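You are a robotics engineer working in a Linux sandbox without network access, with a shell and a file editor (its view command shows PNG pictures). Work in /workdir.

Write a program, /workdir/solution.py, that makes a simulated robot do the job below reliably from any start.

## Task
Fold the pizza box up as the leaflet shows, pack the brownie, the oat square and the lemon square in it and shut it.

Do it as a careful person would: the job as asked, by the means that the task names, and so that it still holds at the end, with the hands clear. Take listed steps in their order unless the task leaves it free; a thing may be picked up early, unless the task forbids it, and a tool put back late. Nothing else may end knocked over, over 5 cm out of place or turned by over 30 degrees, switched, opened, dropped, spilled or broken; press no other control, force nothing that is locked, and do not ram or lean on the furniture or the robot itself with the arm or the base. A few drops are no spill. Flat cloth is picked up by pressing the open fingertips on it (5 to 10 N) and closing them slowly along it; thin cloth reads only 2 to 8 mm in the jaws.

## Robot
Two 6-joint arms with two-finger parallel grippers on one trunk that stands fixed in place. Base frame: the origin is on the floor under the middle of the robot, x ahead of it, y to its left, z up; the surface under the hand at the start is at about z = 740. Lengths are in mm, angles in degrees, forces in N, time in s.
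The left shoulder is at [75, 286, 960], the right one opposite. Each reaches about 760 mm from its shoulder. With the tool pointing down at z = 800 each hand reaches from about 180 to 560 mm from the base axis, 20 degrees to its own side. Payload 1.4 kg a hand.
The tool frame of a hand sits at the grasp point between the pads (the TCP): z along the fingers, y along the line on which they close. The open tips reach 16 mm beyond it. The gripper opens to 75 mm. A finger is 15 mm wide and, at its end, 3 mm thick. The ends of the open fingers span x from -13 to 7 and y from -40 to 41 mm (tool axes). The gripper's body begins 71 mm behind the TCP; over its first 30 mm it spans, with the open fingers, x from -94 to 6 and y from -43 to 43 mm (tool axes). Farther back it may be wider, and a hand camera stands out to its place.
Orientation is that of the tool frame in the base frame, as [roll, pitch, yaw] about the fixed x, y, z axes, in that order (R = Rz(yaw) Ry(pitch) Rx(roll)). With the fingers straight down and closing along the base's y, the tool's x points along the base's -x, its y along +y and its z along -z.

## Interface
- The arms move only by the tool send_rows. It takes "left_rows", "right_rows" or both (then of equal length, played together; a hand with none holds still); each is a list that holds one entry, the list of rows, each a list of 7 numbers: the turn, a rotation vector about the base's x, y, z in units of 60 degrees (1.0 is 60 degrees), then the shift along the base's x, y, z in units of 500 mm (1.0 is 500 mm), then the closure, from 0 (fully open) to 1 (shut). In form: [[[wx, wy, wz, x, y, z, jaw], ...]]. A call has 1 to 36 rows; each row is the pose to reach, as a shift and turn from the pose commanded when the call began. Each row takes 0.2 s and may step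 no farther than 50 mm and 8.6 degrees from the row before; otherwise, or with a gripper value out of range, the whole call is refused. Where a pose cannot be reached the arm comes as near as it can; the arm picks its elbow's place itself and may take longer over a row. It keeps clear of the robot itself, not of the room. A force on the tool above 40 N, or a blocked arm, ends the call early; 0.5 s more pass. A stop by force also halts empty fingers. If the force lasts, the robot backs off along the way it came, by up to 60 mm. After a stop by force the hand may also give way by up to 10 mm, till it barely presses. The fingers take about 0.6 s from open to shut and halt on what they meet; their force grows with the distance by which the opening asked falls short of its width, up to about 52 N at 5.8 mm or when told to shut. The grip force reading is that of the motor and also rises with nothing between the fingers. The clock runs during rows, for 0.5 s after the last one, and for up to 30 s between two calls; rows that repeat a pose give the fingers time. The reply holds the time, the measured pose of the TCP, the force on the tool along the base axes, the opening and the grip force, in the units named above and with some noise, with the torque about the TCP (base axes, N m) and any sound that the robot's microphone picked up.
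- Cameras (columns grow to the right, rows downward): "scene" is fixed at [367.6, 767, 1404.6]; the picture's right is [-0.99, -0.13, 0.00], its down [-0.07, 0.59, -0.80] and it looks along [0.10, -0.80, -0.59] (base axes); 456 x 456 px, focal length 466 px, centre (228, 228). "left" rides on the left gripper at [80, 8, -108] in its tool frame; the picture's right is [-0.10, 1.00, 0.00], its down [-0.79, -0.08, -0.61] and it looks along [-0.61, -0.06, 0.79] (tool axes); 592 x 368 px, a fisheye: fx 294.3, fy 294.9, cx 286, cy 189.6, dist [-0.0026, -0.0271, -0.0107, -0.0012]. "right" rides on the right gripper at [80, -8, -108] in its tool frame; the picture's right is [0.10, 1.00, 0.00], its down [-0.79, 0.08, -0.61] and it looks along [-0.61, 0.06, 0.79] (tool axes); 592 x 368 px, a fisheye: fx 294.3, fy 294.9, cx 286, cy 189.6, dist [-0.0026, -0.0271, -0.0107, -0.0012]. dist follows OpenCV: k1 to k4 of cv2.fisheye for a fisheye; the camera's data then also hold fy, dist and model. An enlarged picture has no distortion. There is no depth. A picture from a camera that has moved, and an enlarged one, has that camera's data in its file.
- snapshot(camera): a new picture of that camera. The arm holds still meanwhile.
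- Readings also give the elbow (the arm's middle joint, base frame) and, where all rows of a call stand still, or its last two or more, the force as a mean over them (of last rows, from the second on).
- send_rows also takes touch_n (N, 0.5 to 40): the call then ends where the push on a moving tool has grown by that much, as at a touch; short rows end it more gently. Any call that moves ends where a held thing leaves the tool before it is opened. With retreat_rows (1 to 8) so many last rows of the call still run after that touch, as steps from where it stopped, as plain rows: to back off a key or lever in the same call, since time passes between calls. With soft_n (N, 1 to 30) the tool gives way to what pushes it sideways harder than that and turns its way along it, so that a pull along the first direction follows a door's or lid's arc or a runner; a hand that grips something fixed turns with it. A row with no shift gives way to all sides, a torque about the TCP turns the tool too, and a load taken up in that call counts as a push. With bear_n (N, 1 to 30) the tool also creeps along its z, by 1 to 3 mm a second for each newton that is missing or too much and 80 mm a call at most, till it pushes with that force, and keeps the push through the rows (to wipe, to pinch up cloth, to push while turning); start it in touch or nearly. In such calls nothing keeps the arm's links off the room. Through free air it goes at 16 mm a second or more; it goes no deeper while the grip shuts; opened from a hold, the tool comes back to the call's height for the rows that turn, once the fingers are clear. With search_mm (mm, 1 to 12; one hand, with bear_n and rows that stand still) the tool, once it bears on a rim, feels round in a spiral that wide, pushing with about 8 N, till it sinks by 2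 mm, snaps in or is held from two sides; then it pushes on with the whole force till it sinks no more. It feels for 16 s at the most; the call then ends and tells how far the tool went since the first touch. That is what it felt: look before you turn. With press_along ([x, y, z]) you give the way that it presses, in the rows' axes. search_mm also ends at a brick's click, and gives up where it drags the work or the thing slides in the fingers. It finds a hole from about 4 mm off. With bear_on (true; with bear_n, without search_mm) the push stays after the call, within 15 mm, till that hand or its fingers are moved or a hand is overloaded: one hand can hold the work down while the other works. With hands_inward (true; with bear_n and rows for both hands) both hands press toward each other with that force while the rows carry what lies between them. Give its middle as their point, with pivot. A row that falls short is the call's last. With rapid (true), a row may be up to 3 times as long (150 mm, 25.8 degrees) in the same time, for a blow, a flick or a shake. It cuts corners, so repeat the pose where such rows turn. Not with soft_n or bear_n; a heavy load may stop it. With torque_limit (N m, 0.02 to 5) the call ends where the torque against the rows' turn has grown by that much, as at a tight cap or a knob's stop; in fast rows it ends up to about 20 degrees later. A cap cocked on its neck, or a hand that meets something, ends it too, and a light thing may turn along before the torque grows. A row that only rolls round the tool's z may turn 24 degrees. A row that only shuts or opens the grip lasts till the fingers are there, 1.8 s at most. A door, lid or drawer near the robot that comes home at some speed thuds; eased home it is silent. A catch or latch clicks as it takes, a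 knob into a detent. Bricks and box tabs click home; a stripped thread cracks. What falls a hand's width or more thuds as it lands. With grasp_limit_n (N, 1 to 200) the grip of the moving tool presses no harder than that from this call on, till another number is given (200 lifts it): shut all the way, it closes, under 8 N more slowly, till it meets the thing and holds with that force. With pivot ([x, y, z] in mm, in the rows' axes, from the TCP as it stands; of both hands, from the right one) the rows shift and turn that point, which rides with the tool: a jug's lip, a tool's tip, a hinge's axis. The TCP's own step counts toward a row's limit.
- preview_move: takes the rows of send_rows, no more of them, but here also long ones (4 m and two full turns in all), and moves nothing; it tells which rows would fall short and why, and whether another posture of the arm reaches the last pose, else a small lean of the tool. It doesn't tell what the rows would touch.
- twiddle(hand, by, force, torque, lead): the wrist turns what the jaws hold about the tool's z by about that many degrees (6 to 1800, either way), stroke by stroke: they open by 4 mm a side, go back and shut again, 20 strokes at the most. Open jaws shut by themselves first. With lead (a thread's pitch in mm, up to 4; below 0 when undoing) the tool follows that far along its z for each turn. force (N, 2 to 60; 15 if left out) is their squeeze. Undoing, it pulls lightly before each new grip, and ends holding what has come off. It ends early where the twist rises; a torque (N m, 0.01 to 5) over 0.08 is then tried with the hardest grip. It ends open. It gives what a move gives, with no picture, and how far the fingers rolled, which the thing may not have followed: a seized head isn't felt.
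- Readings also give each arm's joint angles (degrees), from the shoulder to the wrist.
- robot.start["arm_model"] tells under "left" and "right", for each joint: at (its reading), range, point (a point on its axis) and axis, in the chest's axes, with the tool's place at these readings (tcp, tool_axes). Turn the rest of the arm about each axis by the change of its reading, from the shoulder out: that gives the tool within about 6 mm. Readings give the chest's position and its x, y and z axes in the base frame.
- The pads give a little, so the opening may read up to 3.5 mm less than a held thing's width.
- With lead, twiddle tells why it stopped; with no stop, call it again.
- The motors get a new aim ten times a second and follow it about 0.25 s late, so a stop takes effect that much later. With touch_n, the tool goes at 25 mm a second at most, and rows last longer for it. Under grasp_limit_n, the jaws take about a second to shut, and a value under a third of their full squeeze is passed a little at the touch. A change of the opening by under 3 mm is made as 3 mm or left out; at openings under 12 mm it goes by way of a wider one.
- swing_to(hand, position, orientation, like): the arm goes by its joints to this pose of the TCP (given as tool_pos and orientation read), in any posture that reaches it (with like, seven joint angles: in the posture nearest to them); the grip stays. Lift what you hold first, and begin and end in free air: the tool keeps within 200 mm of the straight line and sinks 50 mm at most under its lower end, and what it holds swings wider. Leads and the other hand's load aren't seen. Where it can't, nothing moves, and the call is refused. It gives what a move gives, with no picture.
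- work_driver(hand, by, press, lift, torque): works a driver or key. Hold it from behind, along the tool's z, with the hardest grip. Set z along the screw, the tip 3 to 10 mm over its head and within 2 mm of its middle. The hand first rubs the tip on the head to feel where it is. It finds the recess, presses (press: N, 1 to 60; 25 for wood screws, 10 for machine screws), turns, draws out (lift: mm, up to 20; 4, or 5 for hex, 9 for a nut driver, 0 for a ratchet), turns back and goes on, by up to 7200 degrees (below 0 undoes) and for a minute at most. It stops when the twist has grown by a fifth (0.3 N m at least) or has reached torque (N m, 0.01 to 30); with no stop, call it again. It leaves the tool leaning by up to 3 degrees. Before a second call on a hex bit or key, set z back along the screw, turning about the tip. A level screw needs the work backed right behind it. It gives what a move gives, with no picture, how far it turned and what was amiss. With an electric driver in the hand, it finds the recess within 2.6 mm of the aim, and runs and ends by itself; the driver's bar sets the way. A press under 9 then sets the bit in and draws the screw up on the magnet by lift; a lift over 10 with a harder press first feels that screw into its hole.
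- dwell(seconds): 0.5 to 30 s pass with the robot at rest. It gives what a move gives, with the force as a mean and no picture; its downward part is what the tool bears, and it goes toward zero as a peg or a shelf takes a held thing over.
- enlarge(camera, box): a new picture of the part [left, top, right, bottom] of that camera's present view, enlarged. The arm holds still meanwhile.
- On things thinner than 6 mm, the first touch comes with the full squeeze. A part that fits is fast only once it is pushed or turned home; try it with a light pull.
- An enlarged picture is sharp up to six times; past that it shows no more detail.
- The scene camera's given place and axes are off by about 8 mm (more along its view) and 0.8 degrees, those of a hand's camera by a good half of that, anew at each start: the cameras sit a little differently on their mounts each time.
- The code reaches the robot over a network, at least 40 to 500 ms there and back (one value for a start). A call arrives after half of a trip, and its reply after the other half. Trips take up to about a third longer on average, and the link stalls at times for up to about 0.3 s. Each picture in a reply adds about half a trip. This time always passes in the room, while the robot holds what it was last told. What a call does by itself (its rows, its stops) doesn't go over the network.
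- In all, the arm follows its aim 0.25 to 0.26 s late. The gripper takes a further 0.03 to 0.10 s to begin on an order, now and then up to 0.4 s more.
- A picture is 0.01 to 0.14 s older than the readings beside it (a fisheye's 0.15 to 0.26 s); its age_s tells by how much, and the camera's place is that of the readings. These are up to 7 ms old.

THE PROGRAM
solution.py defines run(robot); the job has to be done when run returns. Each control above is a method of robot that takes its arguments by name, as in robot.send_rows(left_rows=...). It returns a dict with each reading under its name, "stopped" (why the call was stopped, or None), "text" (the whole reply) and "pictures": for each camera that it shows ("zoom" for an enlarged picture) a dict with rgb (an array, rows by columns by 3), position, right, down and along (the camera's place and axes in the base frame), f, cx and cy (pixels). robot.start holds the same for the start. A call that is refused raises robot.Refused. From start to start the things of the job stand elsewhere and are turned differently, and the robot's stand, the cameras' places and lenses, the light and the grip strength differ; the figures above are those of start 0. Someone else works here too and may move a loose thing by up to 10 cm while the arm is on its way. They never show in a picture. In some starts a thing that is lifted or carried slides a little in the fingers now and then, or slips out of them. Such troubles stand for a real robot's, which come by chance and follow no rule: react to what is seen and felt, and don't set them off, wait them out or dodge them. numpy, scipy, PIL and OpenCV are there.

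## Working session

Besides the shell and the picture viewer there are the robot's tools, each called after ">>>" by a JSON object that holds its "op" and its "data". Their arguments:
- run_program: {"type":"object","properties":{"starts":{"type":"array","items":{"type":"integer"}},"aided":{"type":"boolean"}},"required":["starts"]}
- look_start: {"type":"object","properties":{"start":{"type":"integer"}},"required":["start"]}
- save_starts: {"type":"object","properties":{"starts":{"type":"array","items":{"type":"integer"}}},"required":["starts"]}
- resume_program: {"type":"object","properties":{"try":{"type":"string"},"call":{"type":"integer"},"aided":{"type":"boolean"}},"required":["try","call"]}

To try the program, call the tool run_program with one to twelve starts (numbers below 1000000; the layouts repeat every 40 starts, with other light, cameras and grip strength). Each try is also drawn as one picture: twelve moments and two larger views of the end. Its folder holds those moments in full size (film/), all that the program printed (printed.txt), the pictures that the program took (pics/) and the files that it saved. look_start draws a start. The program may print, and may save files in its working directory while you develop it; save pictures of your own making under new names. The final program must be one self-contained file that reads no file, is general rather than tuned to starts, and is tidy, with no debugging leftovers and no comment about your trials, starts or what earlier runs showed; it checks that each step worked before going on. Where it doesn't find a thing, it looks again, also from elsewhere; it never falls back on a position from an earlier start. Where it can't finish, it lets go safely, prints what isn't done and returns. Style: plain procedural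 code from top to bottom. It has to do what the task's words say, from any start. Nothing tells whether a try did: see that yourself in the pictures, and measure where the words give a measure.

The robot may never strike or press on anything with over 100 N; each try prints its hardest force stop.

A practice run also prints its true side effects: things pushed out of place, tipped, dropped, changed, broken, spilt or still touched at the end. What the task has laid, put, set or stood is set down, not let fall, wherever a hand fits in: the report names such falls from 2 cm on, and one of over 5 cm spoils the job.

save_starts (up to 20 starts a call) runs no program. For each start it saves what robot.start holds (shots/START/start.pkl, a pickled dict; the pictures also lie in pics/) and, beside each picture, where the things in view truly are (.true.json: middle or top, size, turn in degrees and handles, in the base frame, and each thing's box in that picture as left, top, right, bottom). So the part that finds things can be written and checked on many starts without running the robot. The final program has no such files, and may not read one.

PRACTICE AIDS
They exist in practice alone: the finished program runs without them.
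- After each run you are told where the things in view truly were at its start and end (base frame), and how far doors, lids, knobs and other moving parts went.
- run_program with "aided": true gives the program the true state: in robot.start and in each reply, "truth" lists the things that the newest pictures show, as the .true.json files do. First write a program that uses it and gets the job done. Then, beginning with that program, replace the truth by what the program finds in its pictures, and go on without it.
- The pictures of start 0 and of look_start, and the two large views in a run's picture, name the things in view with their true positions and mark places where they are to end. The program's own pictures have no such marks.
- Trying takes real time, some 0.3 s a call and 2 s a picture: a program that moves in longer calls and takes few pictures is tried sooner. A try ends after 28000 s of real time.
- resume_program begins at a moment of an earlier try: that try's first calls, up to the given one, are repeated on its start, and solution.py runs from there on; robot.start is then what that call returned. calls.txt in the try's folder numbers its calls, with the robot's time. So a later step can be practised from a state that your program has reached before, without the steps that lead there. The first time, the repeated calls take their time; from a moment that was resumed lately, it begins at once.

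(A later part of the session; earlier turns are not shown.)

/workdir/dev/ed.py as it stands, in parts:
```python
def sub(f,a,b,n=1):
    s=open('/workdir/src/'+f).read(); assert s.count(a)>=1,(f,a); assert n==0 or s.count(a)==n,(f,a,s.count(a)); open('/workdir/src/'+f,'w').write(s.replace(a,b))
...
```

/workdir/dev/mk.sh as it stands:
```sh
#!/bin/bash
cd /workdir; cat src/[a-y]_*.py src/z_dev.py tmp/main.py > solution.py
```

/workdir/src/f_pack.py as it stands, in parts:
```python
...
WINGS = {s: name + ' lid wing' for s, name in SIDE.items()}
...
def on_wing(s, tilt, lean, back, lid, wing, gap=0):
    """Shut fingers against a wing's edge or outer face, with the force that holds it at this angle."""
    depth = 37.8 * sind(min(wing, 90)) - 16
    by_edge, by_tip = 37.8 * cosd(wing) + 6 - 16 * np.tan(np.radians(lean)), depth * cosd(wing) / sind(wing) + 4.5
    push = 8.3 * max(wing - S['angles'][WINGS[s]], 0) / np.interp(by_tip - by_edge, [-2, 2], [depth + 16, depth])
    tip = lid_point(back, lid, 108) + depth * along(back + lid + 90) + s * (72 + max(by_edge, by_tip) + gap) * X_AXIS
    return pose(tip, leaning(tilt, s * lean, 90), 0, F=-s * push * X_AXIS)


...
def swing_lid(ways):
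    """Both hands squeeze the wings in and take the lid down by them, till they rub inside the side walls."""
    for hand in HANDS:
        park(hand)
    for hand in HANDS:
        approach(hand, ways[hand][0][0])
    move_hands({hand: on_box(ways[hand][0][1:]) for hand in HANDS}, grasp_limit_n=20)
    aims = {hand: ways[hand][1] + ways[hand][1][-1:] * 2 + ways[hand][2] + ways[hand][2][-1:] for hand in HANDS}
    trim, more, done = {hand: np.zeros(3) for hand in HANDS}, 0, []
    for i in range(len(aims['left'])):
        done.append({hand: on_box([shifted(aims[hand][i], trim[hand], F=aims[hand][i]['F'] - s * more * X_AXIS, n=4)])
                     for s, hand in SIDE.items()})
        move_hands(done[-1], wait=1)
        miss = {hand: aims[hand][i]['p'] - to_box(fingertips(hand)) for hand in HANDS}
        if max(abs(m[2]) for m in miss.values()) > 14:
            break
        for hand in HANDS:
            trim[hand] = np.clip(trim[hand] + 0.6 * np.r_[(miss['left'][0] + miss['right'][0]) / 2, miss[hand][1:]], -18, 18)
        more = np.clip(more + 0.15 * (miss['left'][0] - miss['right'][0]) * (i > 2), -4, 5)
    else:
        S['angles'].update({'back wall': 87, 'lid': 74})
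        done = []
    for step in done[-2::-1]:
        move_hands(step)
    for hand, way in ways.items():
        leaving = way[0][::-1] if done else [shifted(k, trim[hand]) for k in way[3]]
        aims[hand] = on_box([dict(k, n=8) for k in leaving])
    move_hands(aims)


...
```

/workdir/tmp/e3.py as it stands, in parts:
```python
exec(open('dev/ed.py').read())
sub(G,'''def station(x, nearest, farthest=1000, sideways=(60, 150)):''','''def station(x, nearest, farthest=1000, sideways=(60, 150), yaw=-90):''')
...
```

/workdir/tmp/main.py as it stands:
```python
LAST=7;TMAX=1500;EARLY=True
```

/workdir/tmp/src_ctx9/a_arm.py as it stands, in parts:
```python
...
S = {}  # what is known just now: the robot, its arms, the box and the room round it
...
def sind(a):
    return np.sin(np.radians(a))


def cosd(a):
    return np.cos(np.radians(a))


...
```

```bash
cd /workdir; cat src/c_see.py src/d_look.py
```

```text
# ---------------------------------------------------------------- seeing the box

def borders(outline):
    """Outward normals and offsets of the sides of a convex outline."""
    P = np.array(outline, float)
    sides = np.roll(P, -1, 0) - P
    normals = sides[:, ::-1] * [1, -1] / norm(sides)[:, None]
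    normals *= np.sign(((P - P.mean(0)) * normals).sum(1))[:, None]
    return normals, (normals * P).sum(1)


BORDERS = {name: borders(panel[3]) for name, panel in PANELS.items()}


def outside(name, P):
    return (P[..., :2] @ BORDERS[name][0].T - BORDERS[name][1]).max(-1)


def rim(name):
    """Points round a panel: x, y, the way out and the kind of edge (0 crease, 1 cut, 2 slot)."""
    P, rows = np.array(PANELS[name][3], float), []
    for a, b, out in zip(P, np.roll(P, -1, 0), BORDERS[name][0]):
        for p in np.linspace(a, b, int(norm(b - a) / 5) + 2)[1:-1]:
            if not (p[1] < -178 and 21 < abs(p[0]) < 62):
                rows.append([*p, *out, min(outside(other, p + out) for other in PANELS) > 0])
    if name == 'floor':
        rows += [[s * x, y, 0, out, 2] for s in SIDE for x in range(27, 57, 5) for y, out in ((-72.1, -1), (-76.6, 1))]
    return np.array(rows, float)


RIMS = {name: rim(name) for name in PANELS}


def descendants(names):
    found = list(names)
    for name, panel in PANELS.items():
        if panel[0] in found and name not in found:
            found.append(name)
    return found


def view_of(hand, picture):
    """A hand camera's picture, balanced on the green of the table, with the state of the arms."""
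    rgb = cv2.GaussianBlur(picture['rgb'].astype('f4'), (0, 0), 0.8) + 6
    L = np.log(cv2.GaussianBlur(rgb, (0, 0), 0.9))
    red, blue = L[..., 0] - L[..., 1], L[..., 2] - L[..., 1]
    green = (red + blue < -0.2) & (abs(red - blue + 0.05) < 0.55) & (L[..., 1] > 3.4)
    balance = np.median([red[green], blue[green], L[..., 1][green]], 1) if green.sum() > 3000 else [-0.15, -0.1, 4.66]
    red, blue, q = red - balance[0], blue - balance[1], read_joints(hand)
    p, R = forward(hand, q, AS_READ)
    U, _, V = np.linalg.svd(np.array([picture['right'], picture['down'], picture['along']]).T)
    return dict(hand=hand, lens={k: picture[k] for k in ('f', 'fy', 'cx', 'cy', 'dist')},
                mount=((picture['position'] - p) @ R, R.T @ U @ V), q=q, lag=S[hand]['sent'] - q, tau=weight_torques(hand, q),
                arms=np.array([balls(h, true_joints(h), opening(h)) for h in (hand, OTHER[hand])]),
                warmth=(rgb[..., 0] * np.exp(-balance[0]) - 0.85 * rgb[..., 1]) * np.exp(-balance[2]),
                shade=np.log(rgb[..., 0]), tint=np.stack([red, blue, L[..., 1] - balance[2]], -1),
                table=((red + blue < 0.09) & (abs(red - blue) < 0.4) & (red < 0.17) & (L[..., 1] > 3.2)).astype('f4'),
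                card=((red > 0.22) & (blue < -0.04)).astype('f4'))


def camera(view, errors=None):
    """Where the camera truly was, and its axes."""
    hand, (c, C) = view['hand'], view['mount']
    errors = S['errors'][hand] if errors is None else errors
    p, R = forward(hand, view['q'] + misreading(hand, view['q'], view['lag'], errors, view['tau']), errors)
    return p + R @ (c + errors[4, :3]), R @ rot(np.radians(errors[4, 3:])) @ C


def project(lens, eye, P):
    d = (P - eye[0]) @ eye[1]
    r = np.hypot(d[..., 0], d[..., 1]) + 1e-9
    t = np.minimum(np.arctan2(r, d[..., 2]), 1.3)
    scale = t * np.polyval([*lens['dist'][::-1], 1], t * t) / r
    return d[..., :2] * scale[..., None] * [lens['f'], lens['fy']] + [lens['cx'] - 0.5, lens['cy'] - 0.5]


def sample(image, U):
    return map_coordinates(image, [U[..., 1], U[..., 0]], order=1, mode='nearest')


def in_picture(U):
    return (abs(U[..., 1] - 184) < 179) & (np.hypot(U[..., 0] - 286, U[..., 1] - 190) < 280)


def behind_chest(eye, P):
    at = np.clip((857 - P[..., 2]) / np.maximum(eye[..., 2] - P[..., 2], 1), 0, 1)
    return np.minimum(P[..., 0], P[..., 0] + at * (eye[..., 0] - P[..., 0])) < 163


def behind_arms(arms, eye, P):
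    """Which points the robot hides from the eye."""
    C, radii = arms.reshape(-1, 3) - eye, np.tile(RADII, len(arms)) + 4
    C, radii = C[norm(C) > 62], radii[norm(C) > 62]
    far = norm(P - eye)[:, None]
    along = (P - eye) / far @ C.T
    hit = ((C * C).sum(1) - along ** 2 < radii ** 2) & (along > 0) & (along < far + radii)
    return hit.any(1) | behind_chest(eye, P)


def card_ahead(frames, eye, P, margin):
    """How far before each point its line of sight first meets a panel (very negative: it meets none)."""
    first = np.full(len(P), -1e4)
    for name, (R, t) in frames.items():
        a, d = (eye - t) @ R, (P - eye) @ R
        s = (1.5 - a[2]) / (d[:, 2] + 1e-9)
        hit = (s > 0) & (outside(name, a + s[:, None] * d) < margin)
        first = np.where(hit, np.maximum(first, (1 - s) * norm(d)), first)
    return first


def edges(view, eye, place, angles, names):
    """The edges of some panels that the camera can see, and where they should be in its picture."""
    frames, spot, parts = panel_frames(angles), (eye[0] - place[0]) @ place[1], []
    for name in names:
        (R, t), E = frames[name], RIMS[name]
        local = (spot - t) @ R
        face, out = np.sign(local[2] - 1.5), np.c_[E[:, 2:4], np.zeros(len(E))]
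        blunt = (E[:, 4] == 1) & (((local[:2] - E[:, :2]) * E[:, 2:4]).sum(1) > 0) & (R[2, 2] < 0.8)
        flat = np.c_[E[:, :2], np.where(blunt, 1.5, 1.5 + 1.5 * face)]
        across = np.cross(np.cross(UP, out), flat - local)
        across *= (np.sign((across * (out - 0.15 * face * UP)).sum(1)) / (norm(across) + 1e-9))[:, None]
        parts.append((np.full(len(E), list(PANELS).index(name)), flat, E[:, 4], flat @ R.T + t, across @ R.T))
    panel, flat, kind, P, across = (np.concatenate(column) for column in zip(*parts))
    world = P @ place[1].T + place[0]
    U = project(view['lens'], eye, world)
    normal = project(view['lens'], eye, world + across @ place[1].T) - U
    skyline = (card_ahead(frames, spot, P + 5 * across, 0) < -9e3) | (kind == 2)
    seen = (in_picture(U) & ~behind_arms(view['arms'], eye[0], world) & (skyline | (kind > 0))
            & (card_ahead(frames, spot, P - 0.5 * across, 2) < np.where(kind == 2, 5, 16)))
    found = dict(panel=panel, flat=flat, kind=kind, U=U, normal=normal / (norm(normal)[:, None] + 1e-9), skyline=skyline)
    return {key: value[seen] for key, value in found.items()}


def profiles(image, E, steps):
    return sample(image, E['U'][:, None] + E['normal'][:, None] * steps[:, None])


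def snap(view, E, reach):
    """Keep the edge points where the card ends within so many pixels, and move them there."""
    steps = np.arange(-reach - 1.25, reach + 1.3, 0.25)
    v = profiles(view['warmth'], E, steps)
    drop = (v[:, :-10] - v[:, 10:]) / (v[:, :-10] + v[:, 10:] + 0.5)
    k = ((v[:, :-10] - v[:, 10:]) * (drop > 0.06) * (1 - 0.3 * abs(steps[5:-5]) / reach)).argmax(1)
    good = E['skyline'] & (k > 0) & (k < drop.shape[1] - 1)
    moved = dict(E, U=E['U'] + E['normal'] * steps[5:-5][k][:, None])
    return {key: value[good] for key, value in moved.items()}


def misfit(view, eye, place, frames, E):
    R, t = (np.array(column)[E['panel']] for column in zip(*frames.values()))
    U = project(view['lens'], eye, (times(R, E['flat']) + t) @ place[1].T + place[0])
    return ((U - E['U']) * E['normal']).sum(1)


def fit(view, place, angles, names, hinges=(), slack=1, reaches=(14, 7, 4, 2.5, 2.5), shift=30):
    """Bring the box, and some of its hinges, onto its skyline in a picture. Also gives the edge points that agree."""
    eye, x = camera(view), np.zeros(6 + len(hinges))
    spread = np.r_[shift, shift, slack, 0.15 * slack, 0.15 * slack, shift / 4, [5] * len(hinges)]

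    def state(x):
        return ((place[0] + x[:3], rot(np.radians(x[3:6])) @ place[1]),
                dict(angles, **{name: angles[name] + change for name, change in zip(hinges, x[6:])}))

    def residuals(x):
        moved, bent = state(x)
        d = misfit(view, eye, moved, panel_frames(bent), E) / scale
        return np.r_[d / np.sqrt(1 + d * d / 2) * np.where(E['kind'] > 0, 0.5, 0.25), x / spread]

    for reach in reaches:
        expected = edges(view, eye, *state(x), names)
        E, scale = snap(view, expected, reach), reach / 3.5
        x = least_squares(residuals, x, x_scale=spread, max_nfev=8).x
    place, angles = state(x)
    close = abs(misfit(view, eye, place, panel_frames(angles), E)) < 1.3
    return place, angles, {key: value[close] for key, value in E.items()}, close.sum() / (expected['skyline'].sum() + 20)


def search(views, place, angles, names, far, turned):
    """The pose near `place` at which the box best covers the card in the pictures and leaves the table free."""
    frames = panel_frames(angles)
    inner = card_points(angles, [name for name in PANELS if name not in names])[::11]
    ring = np.mgrid[-170:171:16, -230:370:16, 0:1].reshape(3, -1).T.astype(float)
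    gap = cKDTree(card_points(angles)[:, :2]).query(ring[:, :2])[0]
    ring, parts = ring[(gap > 8) & (gap < 40)], []
    for view in views:
        eye = camera(view)
        free = ring[card_ahead(frames, (eye[0] - place[0]) @ place[1], ring, 5) < -9e3]
        vote = view['card'] - view['table']
        parts += [(view['lens'], eye, inner, vote), (view['lens'], eye, free, -vote)]
    best = spot_of(place)
    for step, spin, steps, spins in ((18, 6, int(far / 18), int(turned / 6)), (6, 2, 2, 2)):
        tries = best + np.mgrid[-steps:steps + 1, -steps:steps + 1, -spins:spins + 1].reshape(3, -1).T * [step, step, spin]
        R, score = inverse(turn(UP, tries[:, 2])), 0
        for lens, eye, P, vote in parts:
            U = project(lens, eye, P @ R + np.c_[tries[:, :2], np.full(len(tries), TABLE)][:, None])
            column, row = np.clip(U[..., 0], 0, 591).astype(int), np.clip(U[..., 1], 0, 367).astype(int)
            score = score + (vote[row, column] * in_picture(U)).sum(1)
        best = tries[score.argmax()]
    return placed(*best)


def evidence(view, angles, names):
    """How well the picture bears out some panels at these angles."""
    eye, steps = camera(view), np.arange(-3, 3.1, 1)
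    E = edges(view, eye, S['place'], angles, names)
    warmth, shade = profiles(view['warmth'], E, steps), profiles(view['shade'], E, steps)
    inner, outer = warmth[:, :2].mean(1), warmth[:, -2:].mean(1)
    ends = np.clip((inner - outer) / (inner + 0.1) / 0.45, 0, 1)
    line = np.clip(np.maximum(shade[:, 0], shade[:, -1]) - shade[:, 2:5].mean(1), 0, 0.3) / 0.3
    P = from_box(card_points(angles, [name for name in PANELS if name not in names])[::3])
    U = project(view['lens'], eye, P)
    return (np.where(E['skyline'], ends, line) - 0.4).sum() - 0.5 * sample(view['table'], U[in_picture(U)]).sum()


def locate(view, choices=()):
    """Find the box in a picture. Each choice is a list of ways in which some hinges may now stand."""
    doubtful = descendants([name for options in choices for name in options[0]])
    known = [name for name in PANELS if name not in doubtful]
    place, _, _, quality = fit(view, S['place'], S['angles'], known)
    if quality < 0.7:
        again = fit(view, search([view], S['place'], S['angles'], known, 130, 36), S['angles'], known)
        place = again[0] if again[3] > quality else place
    before, angles, S['place'] = S['place'], dict(S['angles']), place
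    for options in choices:
        names = descendants(options[0])
        angles.update(max(options, key=lambda option: evidence(view, dict(angles, **option), names)))
    if angles['inner wall'] == LATCHED['inner wall']:
        angles.update(LATCHED)
    hinges = [name for name, panel in PANELS.items() if angles[name] != LATCHED.get(name)
              and (angles[name] > 5 or angles.get(panel[0], 0) > 60)]
    place, angles, _, quality = fit(view, place, angles, PANELS, hinges, 1, (4, 2.5, 2.5))
    S['place'] = before
    return placed(*spot_of(place)), angles, quality


def calibrate(views):
    """Fit the arms' errors and the blank's pose to the edge points found in pictures of the flat blank."""
    frames, start = panel_frames({}), spot_of(S['place'])
    free = ERROR_SPREAD > 0

    def state(x):
        errors = {hand: ERRORS.copy() for hand in HANDS}
        for hand, part in zip(HANDS, np.split(x[3:], 2)):
            errors[hand][free] += part * ERROR_SPREAD[free]
        return placed(*(start + 20 * x[:3])), errors

    def residuals(x):
        place, errors = state(x)
        d = [misfit(view, camera(view, errors[view['hand']]), place, frames, view['edges']) for view in views]
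        astray = [(forward(hand, Q_USUAL + misreading(hand, Q_USUAL, errors=errors[hand]), errors[hand])[0]
                   - forward(hand, Q_USUAL, AS_READ)[0]) / 4 for hand in HANDS]
        return np.concatenate([x] + astray + [v * np.sqrt(16 / len(v) / (1 + np.mean(v * v) / 9) ** 0.5) for v in d])

    return state(least_squares(residuals, np.zeros(3 + 2 * free.sum()), max_nfev=12).x)


# ---------------------------------------------------------------- looking round

LEANS = np.array([turn(UP, a) @ turn(Y_AXIS, lean) @ turn(UP, spin - a) @ DOWN for lean in (0, 15, 28, 40, 50)
                  for a in (range(0, 360, 30) if lean else [0]) for spin in range(0, 360, 30)])
GAZE = np.array([-0.37, 0, 0.929])  # in the tool frame: the middle of what the camera sees past the fingers
GRID = np.dstack([*(np.mgrid[:MAP_SHAPE[0], :MAP_SHAPE[1]] * CELL + MAP_CORNER[:, None, None]), np.full(MAP_SHAPE, TABLE)])


def snapshot(hand):
    return view_of(hand, call('snapshot', camera=hand)['pictures'][hand])


def viewpoints(hand, target, distance, points):
    """Safe poses that aim the camera at a target: joint angles, slant of the gaze and which points it sees."""
    lens, (c, C) = S['cameras'][hand]
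    eye = target - distance * LEANS @ GAZE
    Q, margin = backward(hand, eye - LEANS @ c, LEANS)
    R, eye, Q = LEANS[margin > 5], eye[margin > 5], Q[margin > 5]
    B = balls(hand, Q, 75)
    safe = np.min([room(B), off_card(B), off_body(hand, aimed_balls(hand, Q, 75)), apart(B, arm_now(OTHER[hand])) - 12], 0) > 18
    R, eye, Q = R[safe], eye[safe, None], Q[safe]
    U = project(lens, (eye, R @ C), points)
    across, row = abs(U[..., 0] - 286), U[..., 1]
    free = (row < 145) | ((across < 55) & (row < 265)) | (across > row - 60)
    return Q, np.degrees(np.arccos(-(R @ GAZE)[:, 2])), in_picture(U) & free & ~behind_chest(eye, points)


def go_and_see(hand, q):
    p, R = forward(hand, q)
    travel(hand, pose(p + R @ TIP, R, 75), wait=2)
    return snapshot(hand)


def rim_points(names):
    frames = panel_frames(S['angles'])
    return from_box(np.vstack([np.c_[RIMS[name][::2, :2], 0 * RIMS[name][::2, 0]] @ frames[name][0].T + frames[name][1]
                               for name in names]))


def look(choices=(), names=('floor',), slant=0, only=None):
    """Find the box anew, with these panels in view; from other places too, if the first picture is not clear."""
    names, tried = descendants([name for options in choices for name in options[0]]) or names, []
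    hand = only or min(HANDS, key=lambda hand: norm(fingertips(hand) - S['place'][0]))
    for n in range(6):
        if not only:
            hand = OTHER[hand] if n in (2, 4) else hand
            attempt(park, OTHER[hand])
        wanted = rim_points(names)
        points, target = np.vstack([wanted, rim_points(PANELS)]), (wanted.min(0) + wanted.max(0)) / 2
        Q, slants, seen = (np.concatenate(part) for part in zip(
            *[viewpoints(hand, target, distance + 25 * n, points) for distance in (250, 310)]))
        if not len(Q):
            continue
        score = (seen[:, :len(wanted)].mean(1) + 0.6 * seen[:, len(wanted):].mean(1) - 0.008 * abs(slants - slant)
                 - 0.12 * abs(Q - S[hand]['aim']).max(1) - sum(norm(Q - q) < 0.6 for q in tried))
        tried.append(Q[score.argmax()])
        try:
            place, angles, quality = locate(go_and_see(hand, tried[-1]), choices)
        except Setback:
            recover()
            continue
        if quality > 0.5:
            moved = norm(place[0] - S['place'][0]) > 45
            S['place'], S['angles'] = place, angles
            if not moved:
                return
    raise Unfinished('the box cannot be seen')


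def approach(hand, waypoint):
    """Go to a waypoint over the box, and check from there that the box still lies where it did."""
    travel(hand, on_box([waypoint])[0], wait=1)
    view = snapshot(hand)
    place, _, agreeing, quality = fit(view, S['place'], S['angles'], PANELS, reaches=(6, 3, 2.5), shift=2)
    if quality < 0.25 and len(agreeing['U']) / max(quality, 1e-3) > 70:
        raise Setback('the box has moved')
    if quality > 0.5:
        S['place'] = placed(*spot_of(place))


def distances(taken):
    return cv2.distanceTransform((~taken).astype('u1'), cv2.DIST_L2, 5) * CELL


def under_box(margin):
    return cKDTree(from_box(card_points(S['angles']))[:, :2]).query(
        GRID[..., :2], distance_upper_bound=margin)[0] < margin


def map_table(views):
    """Map the table's front edge and what stands on it: low to the right of the box, higher to the left and behind."""
    seen, green, P = np.zeros(MAP_SHAPE), np.zeros(MAP_SHAPE), GRID.reshape(-1, 3)
    for view in views:
        eye = camera(view)
        U = project(view['lens'], eye, P)
        visible = in_picture(U) & (norm(P - eye[0]) < 750)
        visible[visible] = ~behind_arms(view['arms'], eye[0], P[visible])
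        seen += visible.reshape(MAP_SHAPE)
        green += (visible & (sample(view['table'], U) > 0.7)).reshape(MAP_SHAPE)
    green = cv2.morphologyEx((green > 0.3 * seen).astype('u1'), cv2.MORPH_OPEN, np.ones((4, 4))) > 0
    x, y = GRID[..., 0], GRID[..., 1] - S['place'][0][1]
    columns = green.any(0) & (abs(y[0]) < 420)
    S['edge'] = np.percentile(x[green.argmax(0), 0][columns], 30) - CELL / 2
    taken = ~green & ~under_box(11) & (x > S['edge'] + 25)
    taken = cv2.morphologyEx(taken.astype('u1'), cv2.MORPH_OPEN, np.ones((4, 4))) > 0
    S['things'] = [(distances(taken), 772), (distances(taken & (y > 0)), 845),
                   (distances(taken & (y > 60) & (x > S['edge'] + 390)), 940), (distances(taken & (x > S['edge'] + 520)), 1000)]


def survey_poses(hand, dice):
    """Poses, as unlike each other as can be, from which the camera sees much of the flat blank."""
    points, options = rim_points(PANELS), []
    for _ in range(8):
        target = from_box([dice.uniform(-60, 60) - 25 * SIGN[hand], dice.uniform(-70, 230), 0])
        Q, slants, seen = viewpoints(hand, target, dice.uniform(230, 330), points)
        options.append(Q[(seen.mean(1) > 0.5) & (slants < 48)])
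    options, chosen, route = np.vstack(options), [S[hand]['aim']], [S[hand]['aim']]
    for _ in range(10):
        chosen.append(options[norm((options[:, None] - chosen) * [2, 2, 2, 1, 1.3, 0.8]).min(1).argmax()])
    chosen = chosen[1:]
    while chosen:
        route.append(chosen.pop(int(abs(np.array(chosen) - route[-1]).max(1).argmin())))
    return route[1:]


def match_blank(view, far, slack):
    place = search([view], S['place'], S['angles'], PANELS, far, 0.4 * far) if far else S['place']
    _, _, view['edges'], view['quality'] = fit(view, place, S['angles'], PANELS, slack=slack, reaches=(20, 12, 7, 4, 2.5))


def survey():
    """Find the flat blank, calibrate both arms on pictures of it and map the table."""
    views = [view_of(hand, S['robot'].start['pictures'][hand]) for hand in HANDS]
    S['cameras'] = {view['hand']: (view['lens'], view['mount']) for view in views}
    dice = np.random.default_rng(0)
    for _ in range(3):
        S['place'] = search(views[-4:], S['place'], S['angles'], PANELS, 200, 60)
        unknown = ~under_box(45)
        S['things'] = [(distances(unknown & (GRID[..., 1] < S['place'][0][1])), 790),
                       (distances(unknown & (GRID[..., 1] > S['place'][0][1])), 850),
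                       (distances(unknown & (GRID[..., 0] > np.where(GRID[..., 1] > S['place'][0][1], 520, 660))), 1000)]
        views = []
        for hand in HANDS:
            attempt(park, OTHER[hand])
            for q in survey_poses(hand, dice):
                attempt(lambda: views.append(go_and_see(hand, q)))
        attempt(lambda: views.append(go_and_see('right', backward('right', np.array([370, -200, 985]), DOWN)[0])))
        for far, slack in ((54, 20), (0, 5)):
            for view in views:
                match_blank(view, far, slack)
            good = [view for view in views if view['quality'] > 0.55]
            S['place'], S['errors'] = calibrate(good)
        sound = [view['hand'] for view in good if np.std(misfit(
            view, camera(view), S['place'], panel_frames({}), view['edges'])) < 2.5]
        if min(sound.count(hand) for hand in HANDS) >= 8:
            for hand in HANDS:
                S[hand]['aim'] = true_joints(hand)
            map_table(views)
            return
        S['errors'] = {hand: ERRORS for hand in HANDS}
    raise Unfinished('the flat box cannot be found')
```

```bash
cd /workdir; cat dev/det.sh; bash dev/det.sh 061_start20 585 640 | cut -c1-200 | head -70
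```

```text
#!/bin/bash
# det.sh RUN_startN a b
awk -v a=$2 -v b=$3 '{n=($1=="!!")?$2:$1} n>=a&&n<=b' /workdir/runs/$1/out.txt | grep -v -E "glance . ok|=>|PRINT" | sed 's/  \. / /; s/(the readings are.*//' | cut -c1-${4:-130}
585  r 294,241,16 e2,3,1 F-0,1,-2 w38.5 | 363,151,-92 
586  r -36,32,73 e1,-1,-4 F-0,0,-1 w38.5 | 363,151,-92 
587  r -36,32,6 e2,-2,1 F-2,1,-3 w38.5 | 363,151,-92 
588  r -36,32,75 e-2,-2,-1 F1,-0,2 w55.4 | 365,151,-92 
588 planned right score 26 n1 cpu1 t1424 365,151,-91
591  r 363,184,16 e4,-0,1 F-0,1,-3 w69.1 | 365,151,-92 
592  r 363,184,16 e4,0,0 F-0,1,-3 w40.0 | 365,151,-92 
593  r 36,32,73 e2,-1,-2 F0,-0,-0 w38.2 | 365,151,-92 
594  r 36,32,6 e-1,-1,11 F-2,1,-6 w38.2 | 365,151,-92 
595  r 36,32,75 e1,-1,-3 F2,-1,4 w55.4 | 365,151,-92 
601 look r q0.78 d1,2,1  | 365,151,-92 
601 ===== shutting the lid cpu281
601 planned both score 23 n1 cpu1 t1452 367,153,-92
604 glance l moved before 1,2,1 after 1,2,1
607  l -106,188,114 e-0,-3,-2 F1,2,-2 w0.0 r 107,189,113 e-0,-3,-2 F-0,1,-0 w0.0 | 365,151,-92 
608  l -92,188,114 e-0,-1,-2 F1,2,-3 w0.0 r 93,189,113 e1,-0,-1 F1,-1,1 w0.0 | 365,152,-91 
609  l -87,187,117 e2,-2,-2 F2,-0,-0 w0.0 r 87,187,116 e-1,-2,-3 F-1,-1,1 w0.0 | 365,152,-91 bw33 llw70 rlw70
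610  l -82,186,119 e6,-2,-2 F3,-0,-0 w0.0 r 82,187,119 e-7,-5,-3 F-3,-0,1 w0.0 | 365,152,-91 llw84 rlw88
611  l -78,187,119 e43,-14,10 F1,0,-1 w0.0 r 79,188,121 e-57,-16,35 F-1,-0,0 w0.0 | 370,145,-98 llw59 rlw56
612  l -82,186,119 e26,-6,3 F1,1,-1 w0.0 r 82,187,119 e-36,-9,12 F2,-2,2 w0.0 | 370,145,-98 
613  l -87,187,117 e14,-4,3 F-0,0,-0 w0.0 r 87,187,116 e-19,-3,6 F1,-1,1 w0.0 | 370,145,-98 
614  l -92,188,114 e3,-3,-3 F-1,0,0 w0.0 r 93,189,113 e-1,-1,-4 F2,-2,2 w0.0 | 370,145,-98 
615  l -118,163,149 e-1,1,-1 F-0,-2,2 w0.0 r 119,164,148 e0,-1,-3 F1,-1,2 w0.0 | 370,145,-98 rlw55
618 look r q0.85 d1,1,0 bw32/32 l9/8 llw58/59 rlw57/55 | 370,145,-98 
618 planned both score 21 n1 cpu1 t1487 372,146,-98
621 glance l moved before 1,1,0 after 1,1,0
624  l -107,193,109 e0,-3,-2 F0,2,-2 w0.0 r 108,193,109 e1,-2,-3 F-0,0,-0 w0.0 | 370,145,-98 
625  l -93,193,109 e0,-3,-4 F0,1,-1 w0.0 r 94,193,109 e1,-1,-1 F1,-1,1 w0.0 | 370,145,-98 
626  l -88,192,114 e4,-6,-7 F1,-1,1 w0.0 r 87,191,112 e-1,-3,-3 F-1,-1,1 w0.0 | 371,145,-98 llw73 rlw71
627  l -83,194,118 e7,-6,-5 F4,-0,1 w0.0 r 81,192,115 e-7,-4,1 F-4,-0,0 w0.0 | 377,146,-98 bw35 llw85 l7 rlw91
628  l -79,194,119 e53,-16,9 F0,-1,1 w0.0 r 78,192,114 e-50,-17,24 F-0,-1,1 w0.0 | 383,146,-101 bw32 llw60 rlw58
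629  l -83,194,118 e32,-8,2 F0,1,-1 w0.0 r 81,192,115 e-36,-8,14 F1,-1,1 w0.0 | 383,146,-101 
630  l -88,192,114 e17,-5,2 F-1,0,1 w0.0 r 87,191,112 e-17,-5,4 F2,-2,2 w0.0 | 383,146,-101 
631  l -93,193,109 e3,-5,-4 F-0,1,-1 w0.0 r 94,193,109 e-1,-3,-4 F2,-1,2 w0.0 | 383,146,-101 bw30 llw56 rlw57
632  l -119,168,144 e-0,0,-1 F-0,-2,2 w0.0 r 120,168,144 e0,-0,-2 F1,-1,2 w0.0 | 384,144,-102 bw27 rlw51
635 look r q0.68 d-1,1,-0 bw26/27 l10/7 llw58/56 rlw53/51 | 384,144,-102 
635 end t1523 cpu290 384,144,-102 
```

```bash
cd /workdir; cp -r src tmp/src_ctx10; cat dev/ed.py; python3 - <<'E'
exec(open('dev/ed.py').read())
sub(F,"    depth = 37.8 * sind(min(wing, 90)) - 16\n    by_edge, by_tip = 37.8 * cosd(wing) + 6 - 16 * np.tan","    depth = 37.8 * sind(min(wing, 90)) - 18\n    by_edge, by_tip = 37.8 * cosd(wing) + 6 - 18 * np.tan")
sub(F,"push = 8.3 * max(wing - S['angles'][WINGS[s]], 0) / np.interp(by_tip - by_edge, [-2, 2], [depth + 16, depth])","push = max(wing - S['angles'][WINGS[s]], 0) / np.interp(by_tip - by_edge, [-2, 2], [8, 6])")
sub(F,"* (i > 2), -4, 5)","* (i > 1), -3, 5)")
E
echo "LAST=7;TMAX=1750" > tmp/main.py; bash dev/mk.sh
```

```text
def sub(f,a,b,n=1):
    s=open('/workdir/src/'+f).read(); assert s.count(a)>=1,(f,a); assert n==0 or s.count(a)==n,(f,a,s.count(a)); open('/workdir/src/'+f,'w').write(s.replace(a,b))
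def cut(f,a,b,new):
    """replace from the start of a up to the start of b"""
    s=open('/workdir/src/'+f).read();i=s.index(a);j=s.index(b,i+1) if b else len(s);open('/workdir/src/'+f,'w').write(s[:i]+new+s[j:])
A,B,C,D,E,F,G,Z='a_arm.py b_box.py c_see.py d_look.py e_fold.py f_pack.py g_run.py z_dev.py'.split()
```

>>> {"op": "resume_program", "data": {"try": "061_start20", "call": 601, "aided": true}}

```text
start 20: the program ran to its end; ended at 1452 s after 0 calls; force stops 0; side effects: none; picture: runs/062_start20/film.png
truly, at the start (base frame, mm): pizza box middle [339.0, 153.0, 741.0], turned -100.0 degrees; brownie middle [657.0, -79.0, 761.0], turned 143.0 degrees; pizza box inside top [340.0, 152.0, 743.0], turned -100.0 degrees; oat square middle [599.0, -147.0, 761.0], turned 133.0 degrees; lemon square middle [540.0, -216.0, 761.0], turned 142.0 degrees; pizza box left side middle [357.0, 251.0, 741.0], turned to -0.0 degrees (shut 90.0, open 0.0); pizza box back wall middle [442.0, 134.0, 741.0], turned to -0.0 degrees (shut 90.0, open 0.0); pizza box right side middle [321.0, 54.0, 741.0], turned to 0.0 degrees (shut 90.0, open 0.0); pizza box left back ear middle [460.0, 232.0, 741.0], turned to 0.0 degrees (shut 90.0, open 0.0); pizza box front wall middle [235.0, 172.0, 741.0], turned to -0.0 degrees (shut 90.0, open 0.0); pizza box right back ear middle [424.0, 35.0, 741.0], turned to 0.0 degrees (shut 90.0, open 0.0); pizza box wall top middle [209.0, 177.0, 741.0], turned to -0.0 degrees (shut 90.0, open 0.0); pizza box left front ear middle [251.0, 271.0, 741.0], turned to -0.0 degrees (shut 90.0, open 0.0); pizza box right front ear middle [215.0, 74.0, 741.0], turned to -0.0 degrees (shut 90.0, open 0.0); pizza box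 inner wall middle [183.0, 182.0, 741.0], turned to -0.0 degrees (shut 90.0, open 0.0); carbon cartridge middle [389.0, 395.0, 790.0], turned -90.0 degrees
truly, at the end (base frame, mm): pizza box middle [365.0, 151.0, 741.0], turned -92.0 degrees; brownie middle [334.0, 150.0, 752.0], turned 178.0 degrees; pizza box inside top [367.0, 151.0, 743.0], turned -92.0 degrees; oat square middle [395.0, 184.0, 752.0], turned 177.0 degrees; lemon square middle [394.0, 119.0, 752.0], turned 178.0 degrees; pizza box right back ear middle [443.0, 99.0, 765.0], turned to 88.0 degrees (shut 90.0, open 0.0); pizza box right side middle [363.0, 74.0, 765.0], turned to 88.9 degrees (shut 90.0, open 0.0); pizza box right lid wing middle [532.0, 64.0, 832.0], turned to 56.1 degrees (shut 90.0, open 0.0); pizza box wall top middle [286.0, 154.0, 789.0], turned to 80.3 degrees (shut 90.0, open 0.0); pizza box lid middle [542.0, 146.0, 819.0], turned to 8.6 degrees (shut 90.0, open 0.0); pizza box back wall middle [466.0, 148.0, 755.0], turned to 33.6 degrees (shut 90.0, open 0.0); pizza box left back ear middle [445.0, 199.0, 765.0], turned to 89.5 degrees (shut 90.0, open 0.0); pizza box right front ear middle [285.0, 106.0, 766.0], turned to 89.6 degrees (shut 90.0, open 0.0); pizza box inner wall middle [290.0, 154.0, 766.0], turned to 98.7 degrees (shut 90.0, open 0.0); pizza box lid flap middle [585.0, 145.0, 883.0], turned to 94.7 degrees (shut 90.0, open 0.0); pizza box front wall middle [283.0, 154.0, 765.0], turned to 89.5 degrees (shut 90.0, open 0.0)
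truly, parts that move: pizza box left side turns from 90 (shut) to 0 (open) degrees: -0 at the start, -0 to 145.9 on the way, 89.2 at the end; pizza box back wall turns from 90 (shut) to 0 (open) degrees: -0 at the start, -1.6 to 34.6 on the way, 33.6 at the end; pizza box right side turns from 90 (shut) to 0 (open) degrees: 0 at the start, 0 to 139.3 on the way, 88.9 at the end; pizza box left back ear turns from 90 (shut) to 0 (open) degrees: 0 at the start, -20.4 to 168 on the way, 89.5 at the end; pizza box front wall turns from 90 (shut) to 0 (open) degrees: -0 at the start, -0.1 to 91.5 on the way, 89.5 at the end; pizza box right back ear turns from 90 (shut) to 0 (open) degrees: 0 at the start, -9.8 to 164.5 on the way, 88 at the end; pizza box wall top turns from 90 (shut) to 0 (open) degrees: -0 at the start, -0.1 to 93.6 on the way, 80.3 at the end; pizza box left front ear turns from 90 (shut) to 0 (open) degrees: -0 at the start, -20.1 to 164.2 on the way, 89.6 at the end
```

```bash
cd /workdir; cat runs/062_start20/out.txt | cut -c1-200 | head; ls runs/062_start20; cat runs/062_start20/printed.txt | head -20; head -3 runs/062_start20/calls.txt;  tail -3 runs/061_start20/calls.txt; sed -n 599,603p runs/061_start20/calls.txt
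```

```text
resume None
0 ===== finding the box cpu2
Traceback (most recent call last):
  File "solution.py", line 1927, in run
    try: main()
         ~~~~^^
  File "solution.py", line 1898, in main
    NOW[0]=n;say(len(LOG),'=====',name,f'cpu{time.process_time():.0f}');step();dump()
                                                                        ~~~~^^
  File "solution.py", line 976, in survey
calls.txt
film
film.png
log.pkl
out.txt
pics
printed.txt
solution.py
state.pkl
times.pkl
views.pkl
1 4.4 s send_rows
2 5.2 s swing_to
3 7.5 s send_rows
633 1520.0 s send_rows
634 1523.2 s send_rows
635 1523.3 s snapshot
599 1449.9 s snapshot
600 1452.2 s send_rows
601 1452.3 s snapshot
602 1458.0 s send_rows
603 1461.0 s send_rows
```

```bash
cd /workdir; echo "LAST=7;TMAX=1750;RESUME=('061_start20',601)" > tmp/main.py; bash dev/mk.sh
```

```text
(no output)
```

>>> {"op": "resume_program", "data": {"try": "061_start20", "call": 601, "aided": true}}

```text
start 20: the program ran to its end; ended at 1592 s after 71 calls; force stops 0; side effects: none; picture: runs/063_start20/film.png
truly, at the start (base frame, mm): pizza box middle [339.0, 153.0, 741.0], turned -100.0 degrees; brownie middle [657.0, -79.0, 761.0], turned 143.0 degrees; pizza box inside top [340.0, 152.0, 743.0], turned -100.0 degrees; oat square middle [599.0, -147.0, 761.0], turned 133.0 degrees; lemon square middle [540.0, -216.0, 761.0], turned 142.0 degrees; pizza box left side middle [357.0, 251.0, 741.0], turned to -0.0 degrees (shut 90.0, open 0.0); pizza box back wall middle [442.0, 134.0, 741.0], turned to -0.0 degrees (shut 90.0, open 0.0); pizza box right side middle [321.0, 54.0, 741.0], turned to 0.0 degrees (shut 90.0, open 0.0); pizza box left back ear middle [460.0,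 232.0, 741.0], turned to 0.0 degrees (shut 90.0, open 0.0); pizza box front wall middle [235.0, 172.0, 741.0], turned to -0.0 degrees (shut 90.0, open 0.0); pizza box right back ear middle [424.0, 35.0, 741.0], turned to 0.0 degrees (shut 90.0, open 0.0); pizza box wall top middle [209.0, 177.0, 741.0], turned to -0.0 degrees (shut 90.0, open 0.0); pizza box left front ear middle [251.0, 271.0, 741.0], turned to -0.0 degrees (shut 90.0, open 0.0); pizza box right front ear middle [215.0, 74.0, 741.0], turned to -0.0 degrees (shut 90.0, open 0.0); pizza box inner wall middle [183.0, 182.0, 741.0], turned to -0.0 degrees (shut 90.0, open 0.0); carbon cartridge middle [389.0, 395.0, 790.0], turned -90.0 degrees
truly, at the end (base frame, mm): pizza box middle [352.0, 149.0, 741.0], turned -89.0 degrees; pizza box inside top [354.0, 149.0, 743.0], turned -89.0 degrees; carbon cartridge middle [389.0, 395.0, 790.0], turned -90.0 degrees; seal ring middle [349.0, 543.0, 762.0], turned -90.0 degrees; seal ring middle [349.0, 635.0, 762.0], turned -90.0 degrees; mineral cartridge middle [474.0, 395.0, 790.0], turned -90.0 degrees; seal board middle [349.0, 635.0, 750.0], turned -90.0 degrees; blue tray middle [414.0, -488.0, 755.0], turned -90.0 degrees; pizza box left side middle [351.0, 226.0, 765.0], turned to 89.8 degrees (shut 90.0, open 0.0); pizza box left lid wing middle [353.0, 222.0, 767.0], turned to 87.7 degrees (shut 90.0, open 0.0); pizza box wall top middle [274.0, 147.0, 789.0], turned to 80.3 degrees (shut 90.0, open 0.0); sediment cartridge middle [559.0, 395.0, 790.0], turned -90.0 degrees; filter base middle [510.0, 635.0, 774.0], turned -90.0 degrees; pizza box inner wall middle [278.0, 147.0, 766.0], turned to 98.7 degrees (shut 90.0, open 0.0); pizza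 box front wall middle [271.0, 147.0, 765.0], turned to 89.5 degrees (shut 90.0, open 0.0); pizza box lid middle [357.0, 149.0, 785.0], turned to 92.0 degrees (shut 90.0, open 0.0)
truly, parts that move: pizza box left side turns from 90 (shut) to 0 (open) degrees: -0 at the start, -0 to 90.1 on the way, 89.8 at the end; pizza box back wall turns from 90 (shut) to 0 (open) degrees: -0 at the start, -0 to 90.6 on the way, 90.5 at the end; pizza box right side turns from 90 (shut) to 0 (open) degrees: 0 at the start, 0 to 90 on the way, 89.7 at the end; pizza box left back ear turns from 90 (shut) to 0 (open) degrees: 0 at the start, 0 to 90.1 on the way, 90.1 at the end; pizza box front wall turns from 90 (shut) to 0 (open) degrees: -0 at the start, -0 to 89.5 on the way, 89.5 at the end; pizza box right back ear turns from 90 (shut) to 0 (open) degrees: 0 at the start, 0 to 91 on the way, 89.2 at the end; pizza box wall top turns from 90 (shut) to 0 (open) degrees: -0 at the start, -0 to 80.3 on the way, 80.3 at the end; pizza box left front ear turns from 90 (shut) to 0 (open) degrees: -0 at the start, -0 to -0 on the way, -0 at the end
```

```bash
cd /workdir; bash dev/det.sh 063_start20 0 9999 170 | head -70
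```

```text
601 ===== shutting the lid cpu1
601 planned both score 30 n1 cpu1 t1452 367,153,-92
607  l -105,189,113 e0,-3,-2 F1,2,-2 w0.0 r 107,190,112 e-1,-1,-1 F-0,0,-0 w0.0 | 365,151,-92 bw34 fw90 iw99 lbe90 lfe90 llw59 ls89 l9 lf95 rbe88 rfe90 rlw56 rs89 wt80
608  l -91,189,113 e-1,-1,-3 F1,1,-2 w0.0 r 93,190,112 e2,-0,-2 F0,-1,1 w0.0 | 365,152,-91 
609  l -87,188,116 e-1,-1,-4 F1,-0,0 w0.0 r 87,188,115 e4,-1,-5 F-1,-0,0 w0.0 | 365,152,-91 llw67 rlw63
610  l -82,188,119 e2,-3,-4 F2,0,-0 w0.0 r 80,187,119 e-2,-3,-5 F-2,-0,1 w0.0 | 366,153,-91 llw80 rlw81
611  l -79,188,120 e-1,-1,-0 F3,-0,1 w0.0 r 78,188,120 e-0,-2,-3 F-2,-1,2 w0.0 | 375,153,-91 bw38
612  l -76,187,118 e-0,-0,1 F3,-1,1 w0.0 r 76,188,120 e-1,-2,-2 F-3,-1,2 w0.0 | 374,152,-91 llw86 rlw90
613  l -74,187,116 e-0,0,1 F4,-1,1 w0.0 r 74,188,119 e-1,-2,-1 F-4,-0,2 w0.0 | 374,152,-92 llw89 rlw93
614  l -74,186,116 e-1,3,4 F4,-0,1 w0.0 r 74,188,118 e-1,-2,1 F-4,-0,2 w0.0 | 374,152,-91 
615  l -73,184,114 e-1,7,7 F4,-0,1 w0.0 r 75,188,117 e-3,-0,2 F-3,-1,1 w0.0 | 374,152,-91 rlw95
616  l -72,162,125 e-0,2,2 F4,0,1 w0.0 r 76,168,129 e-3,-2,-2 F-5,0,-0 w0.0 | 357,145,-90 bw40
617  l -73,142,138 e0,0,1 F3,-1,0 w0.0 r 76,147,142 e-1,-3,-5 F-4,-1,-0 w0.0 | 356,145,-89 bw48 l10
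618  l -73,122,146 e0,1,1 F3,-1,0 w0.0 r 75,126,151 e-1,-0,-5 F-5,-0,-0 w0.0 | 355,145,-89 bw54
619  l -74,102,149 e1,-1,3 F3,-0,-0 w0.0 r 75,104,154 e-0,1,-2 F-5,-0,-0 w0.0 | 353,145,-89 bw59 l14
620  l -74,81,147 e1,2,6 F3,-1,-1 w0.0 r 74,81,153 e-1,6,3 F-6,-0,-2 w0.0 | 352,146,-89 bw62 l19
621  l -74,57,141 e0,3,8 F3,0,-2 w0.0 r 74,55,146 e-1,8,9 F-6,-0,-2 w0.0 | 352,147,-88 bw66 llw87 l25
622  l -74,36,132 e1,2,7 F3,-0,-1 w0.0 r 74,32,133 e-2,7,11 F-6,-0,-3 w0.0 | 352,147,-88 l38 rlw101
623  l -74,17,122 e1,-2,3 F2,-0,-0 w0.0 r 75,12,120 e-1,3,7 F-6,0,-3 w0.0 | 352,149,-88 l53
624  l -74,2,112 e0,-2,3 F2,0,-0 w0.0 r 74,-2,108 e-1,1,8 F-5,-0,-2 w0.0 | 353,150,-88 bw69 l58 rlw98
625  l -74,-9,97 e-1,2,3 F3,-0,-2 w0.0 r 74,-13,93 e-3,4,8 F-5,-0,-2 w0.0 | 353,152,-88 bw73 rbe90 rlw96
626  l -73,-20,80 e0,0,3 F3,-0,-2 w0.0 r 75,-23,75 e-4,4,8 F-5,-1,-2 w0.0 | 353,152,-88 bw78 llw92
627  l -72,-25,62 e1,-3,4 F3,-0,-2 w0.0 r 76,-28,57 e-4,-1,3 F-3,-0,-0 w0.0 | 354,151,-88 bw83 l63 rlw90
628  l -73,-23,61 e2,-5,4 F2,-0,-2 w0.0 r 76,-25,60 e-3,-3,2 F-0,0,1 w0.0 | 355,151,-88 
629  l -103,-21,106 e0,0,1 F-2,-0,1 w0.0 r 105,-23,107 e0,0,-1 F2,-0,1 w0.0 | 355,151,-88 bw33 llw59 rbe88 rlw56
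632 look l q0.54 d-5,-1,1 bw31/33 l31/29 llw60/59 rlw57/56 | 355,151,-88 l29
632 planned both score 30 n1 cpu1 t1508 352,150,-88
638  l -105,160,128 e0,-3,-3 F0,2,-2 w0.0 r 107,161,128 e1,-3,-2 F-0,0,-0 w0.0 | 355,151,-88 
639  l -91,160,128 e-2,-1,-2 F1,2,-3 w0.0 r 93,161,128 e1,-0,-1 F0,-1,0 w0.0 | 355,151,-88 
640  l -86,159,130 e-1,0,-3 F1,-0,0 w0.0 r 87,158,130 e3,-1,-4 F-1,-0,0 w0.0 | 355,151,-88 llw67 rlw65
641  l -82,157,132 e2,-3,-2 F2,0,-0 w0.0 r 81,157,133 e-2,-3,-4 F-2,-0,0 w0.0 | 355,152,-88 bw34 llw81 l27 rlw79
642  l -78,157,132 e0,-4,-2 F2,-1,2 w0.0 r 78,158,134 e-1,-3,-5 F-2,-1,2 w0.0 | 359,152,-88 bw36 llw84 rlw84
643  l -76,158,133 e-0,-3,-2 F3,-0,2 w0.0 r 76,158,135 e-1,-3,-5 F-3,-1,2 w0.0 | 361,152,-88 llw88 rlw89
644  l -74,158,132 e-0,-1,-1 F4,-0,2 w0.0 r 75,158,135 e-0,-3,-3 F-3,-1,2 w0.0 | 361,151,-88 llw90 rlw91
645  l -74,157,132 e0,4,-0 F4,-0,1 w0.0 r 74,158,134 e-0,-2,-1 F-4,-0,2 w0.0 | 360,151,-89 t1 
646  l -74,154,131 e-0,3,1 F4,-0,1 w0.0 r 74,158,133 e-2,-1,-0 F-4,-1,1 w0.0 | 360,149,-87 rlw93
647  l -73,132,141 e-1,0,-0 F4,0,1 w0.0 r 75,137,142 e-3,-2,-0 F-6,1,-1 w0.0 | 359,147,-86 bw42 l32
648  l -73,115,145 e-1,-0,-1 F3,-1,0 w0.0 r 75,118,146 e-3,-1,-1 F-5,-0,-0 w0.0 | 358,146,-86 bw47
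649  l -72,97,148 e-1,-0,0 F3,-1,0 w0.0 r 76,99,148 e-3,2,1 F-5,-0,-1 w0.0 | 357,146,-86 bw52 l35
650  l -72,78,147 e-1,-0,0 F2,-0,0 w0.0 r 76,78,147 e-1,-0,-0 F-4,-1,-1 w0.0 | 354,147,-87 bw56 l38
651  l -73,59,144 e-1,1,1 F2,-0,1 w0.0 r 75,59,144 e-1,0,0 F-4,-1,-1 w0.0 | 353,148,-87 bw60 l42
652  l -73,41,138 e-1,1,2 F2,-0,-0 w0.0 r 75,41,139 e-1,0,0 F-4,-1,-1 w0.0 | 352,148,-87 bw64 l46
653  l -73,23,129 e-1,1,2 F3,0,-1 w0.0 r 75,24,131 e-2,-1,0 F-4,-0,-0 w0.0 | 352,149,-87 bw69 l51
654  l -73,8,119 e-1,3,4 F3,0,-1 w0.0 r 76,9,120 e-1,-1,1 F-4,-1,-0 w0.0 | 352,149,-87 bw72 l54
655  l -73,-6,106 e-1,2,3 F3,0,-2 w0.0 r 75,-3,108 e-1,-3,-0 F-4,-0,0 w0.0 | 351,149,-87 bw77 l59
656  l -73,-16,92 e-0,3,3 F3,-1,-2 w0.0 r 75,-12,95 e-3,2,7 F-5,-0,-1 w0.0 | 352,150,-87 bw79 llw93 rbe91
657  l -73,-23,78 e0,1,2 F3,-0,-2 w0.0 r 75,-21,76 e-3,3,7 F-5,-1,-2 w0.0 | 352,151,-87 bw82 l61 rbe89
658  l -72,-26,63 e0,-5,1 F3,0,-1 w0.0 r 76,-26,59 e-4,-2,5 F-3,-1,-1 w0.0 | 352,152,-87 bw88 llw95 l65
659  l -72,-22,64 e1,-5,1 F4,-0,-2 w0.0 r 76,-24,60 e-4,-3,4 F-1,0,1 w0.0 | 354,152,-88 bw86 llw97
660  l -102,-21,109 e-1,0,0 F-1,-0,1 w0.0 r 106,-23,106 e1,-2,-4 F2,-0,1 w0.0 | 354,149,-89 llw88 l67 rlw88
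663 look r q0.85 d-0,1,1 bw85/84 l67/67 llw91/88 rlw91/88 | 354,149,-89 
667  l 0,-42,74 e4,7,-7 F0,1,-4 w0.0 | 354,149,-89 bw90 l83
668  l 0,-47,52 e5,5,-5 F0,-3,-12 w0.0 | 352,149,-89 l92
669  l 0,-47,122 e0,-1,1 F0,-0,2 w0.0 | 352,149,-89 
671 look l q0.76 d1,-1,0 bw90/90 l89/92 llw91/88 rbe80/89 rlw91/88 | 352,149,-89 
672 end t1592 cpu15 352,149,-89 
```

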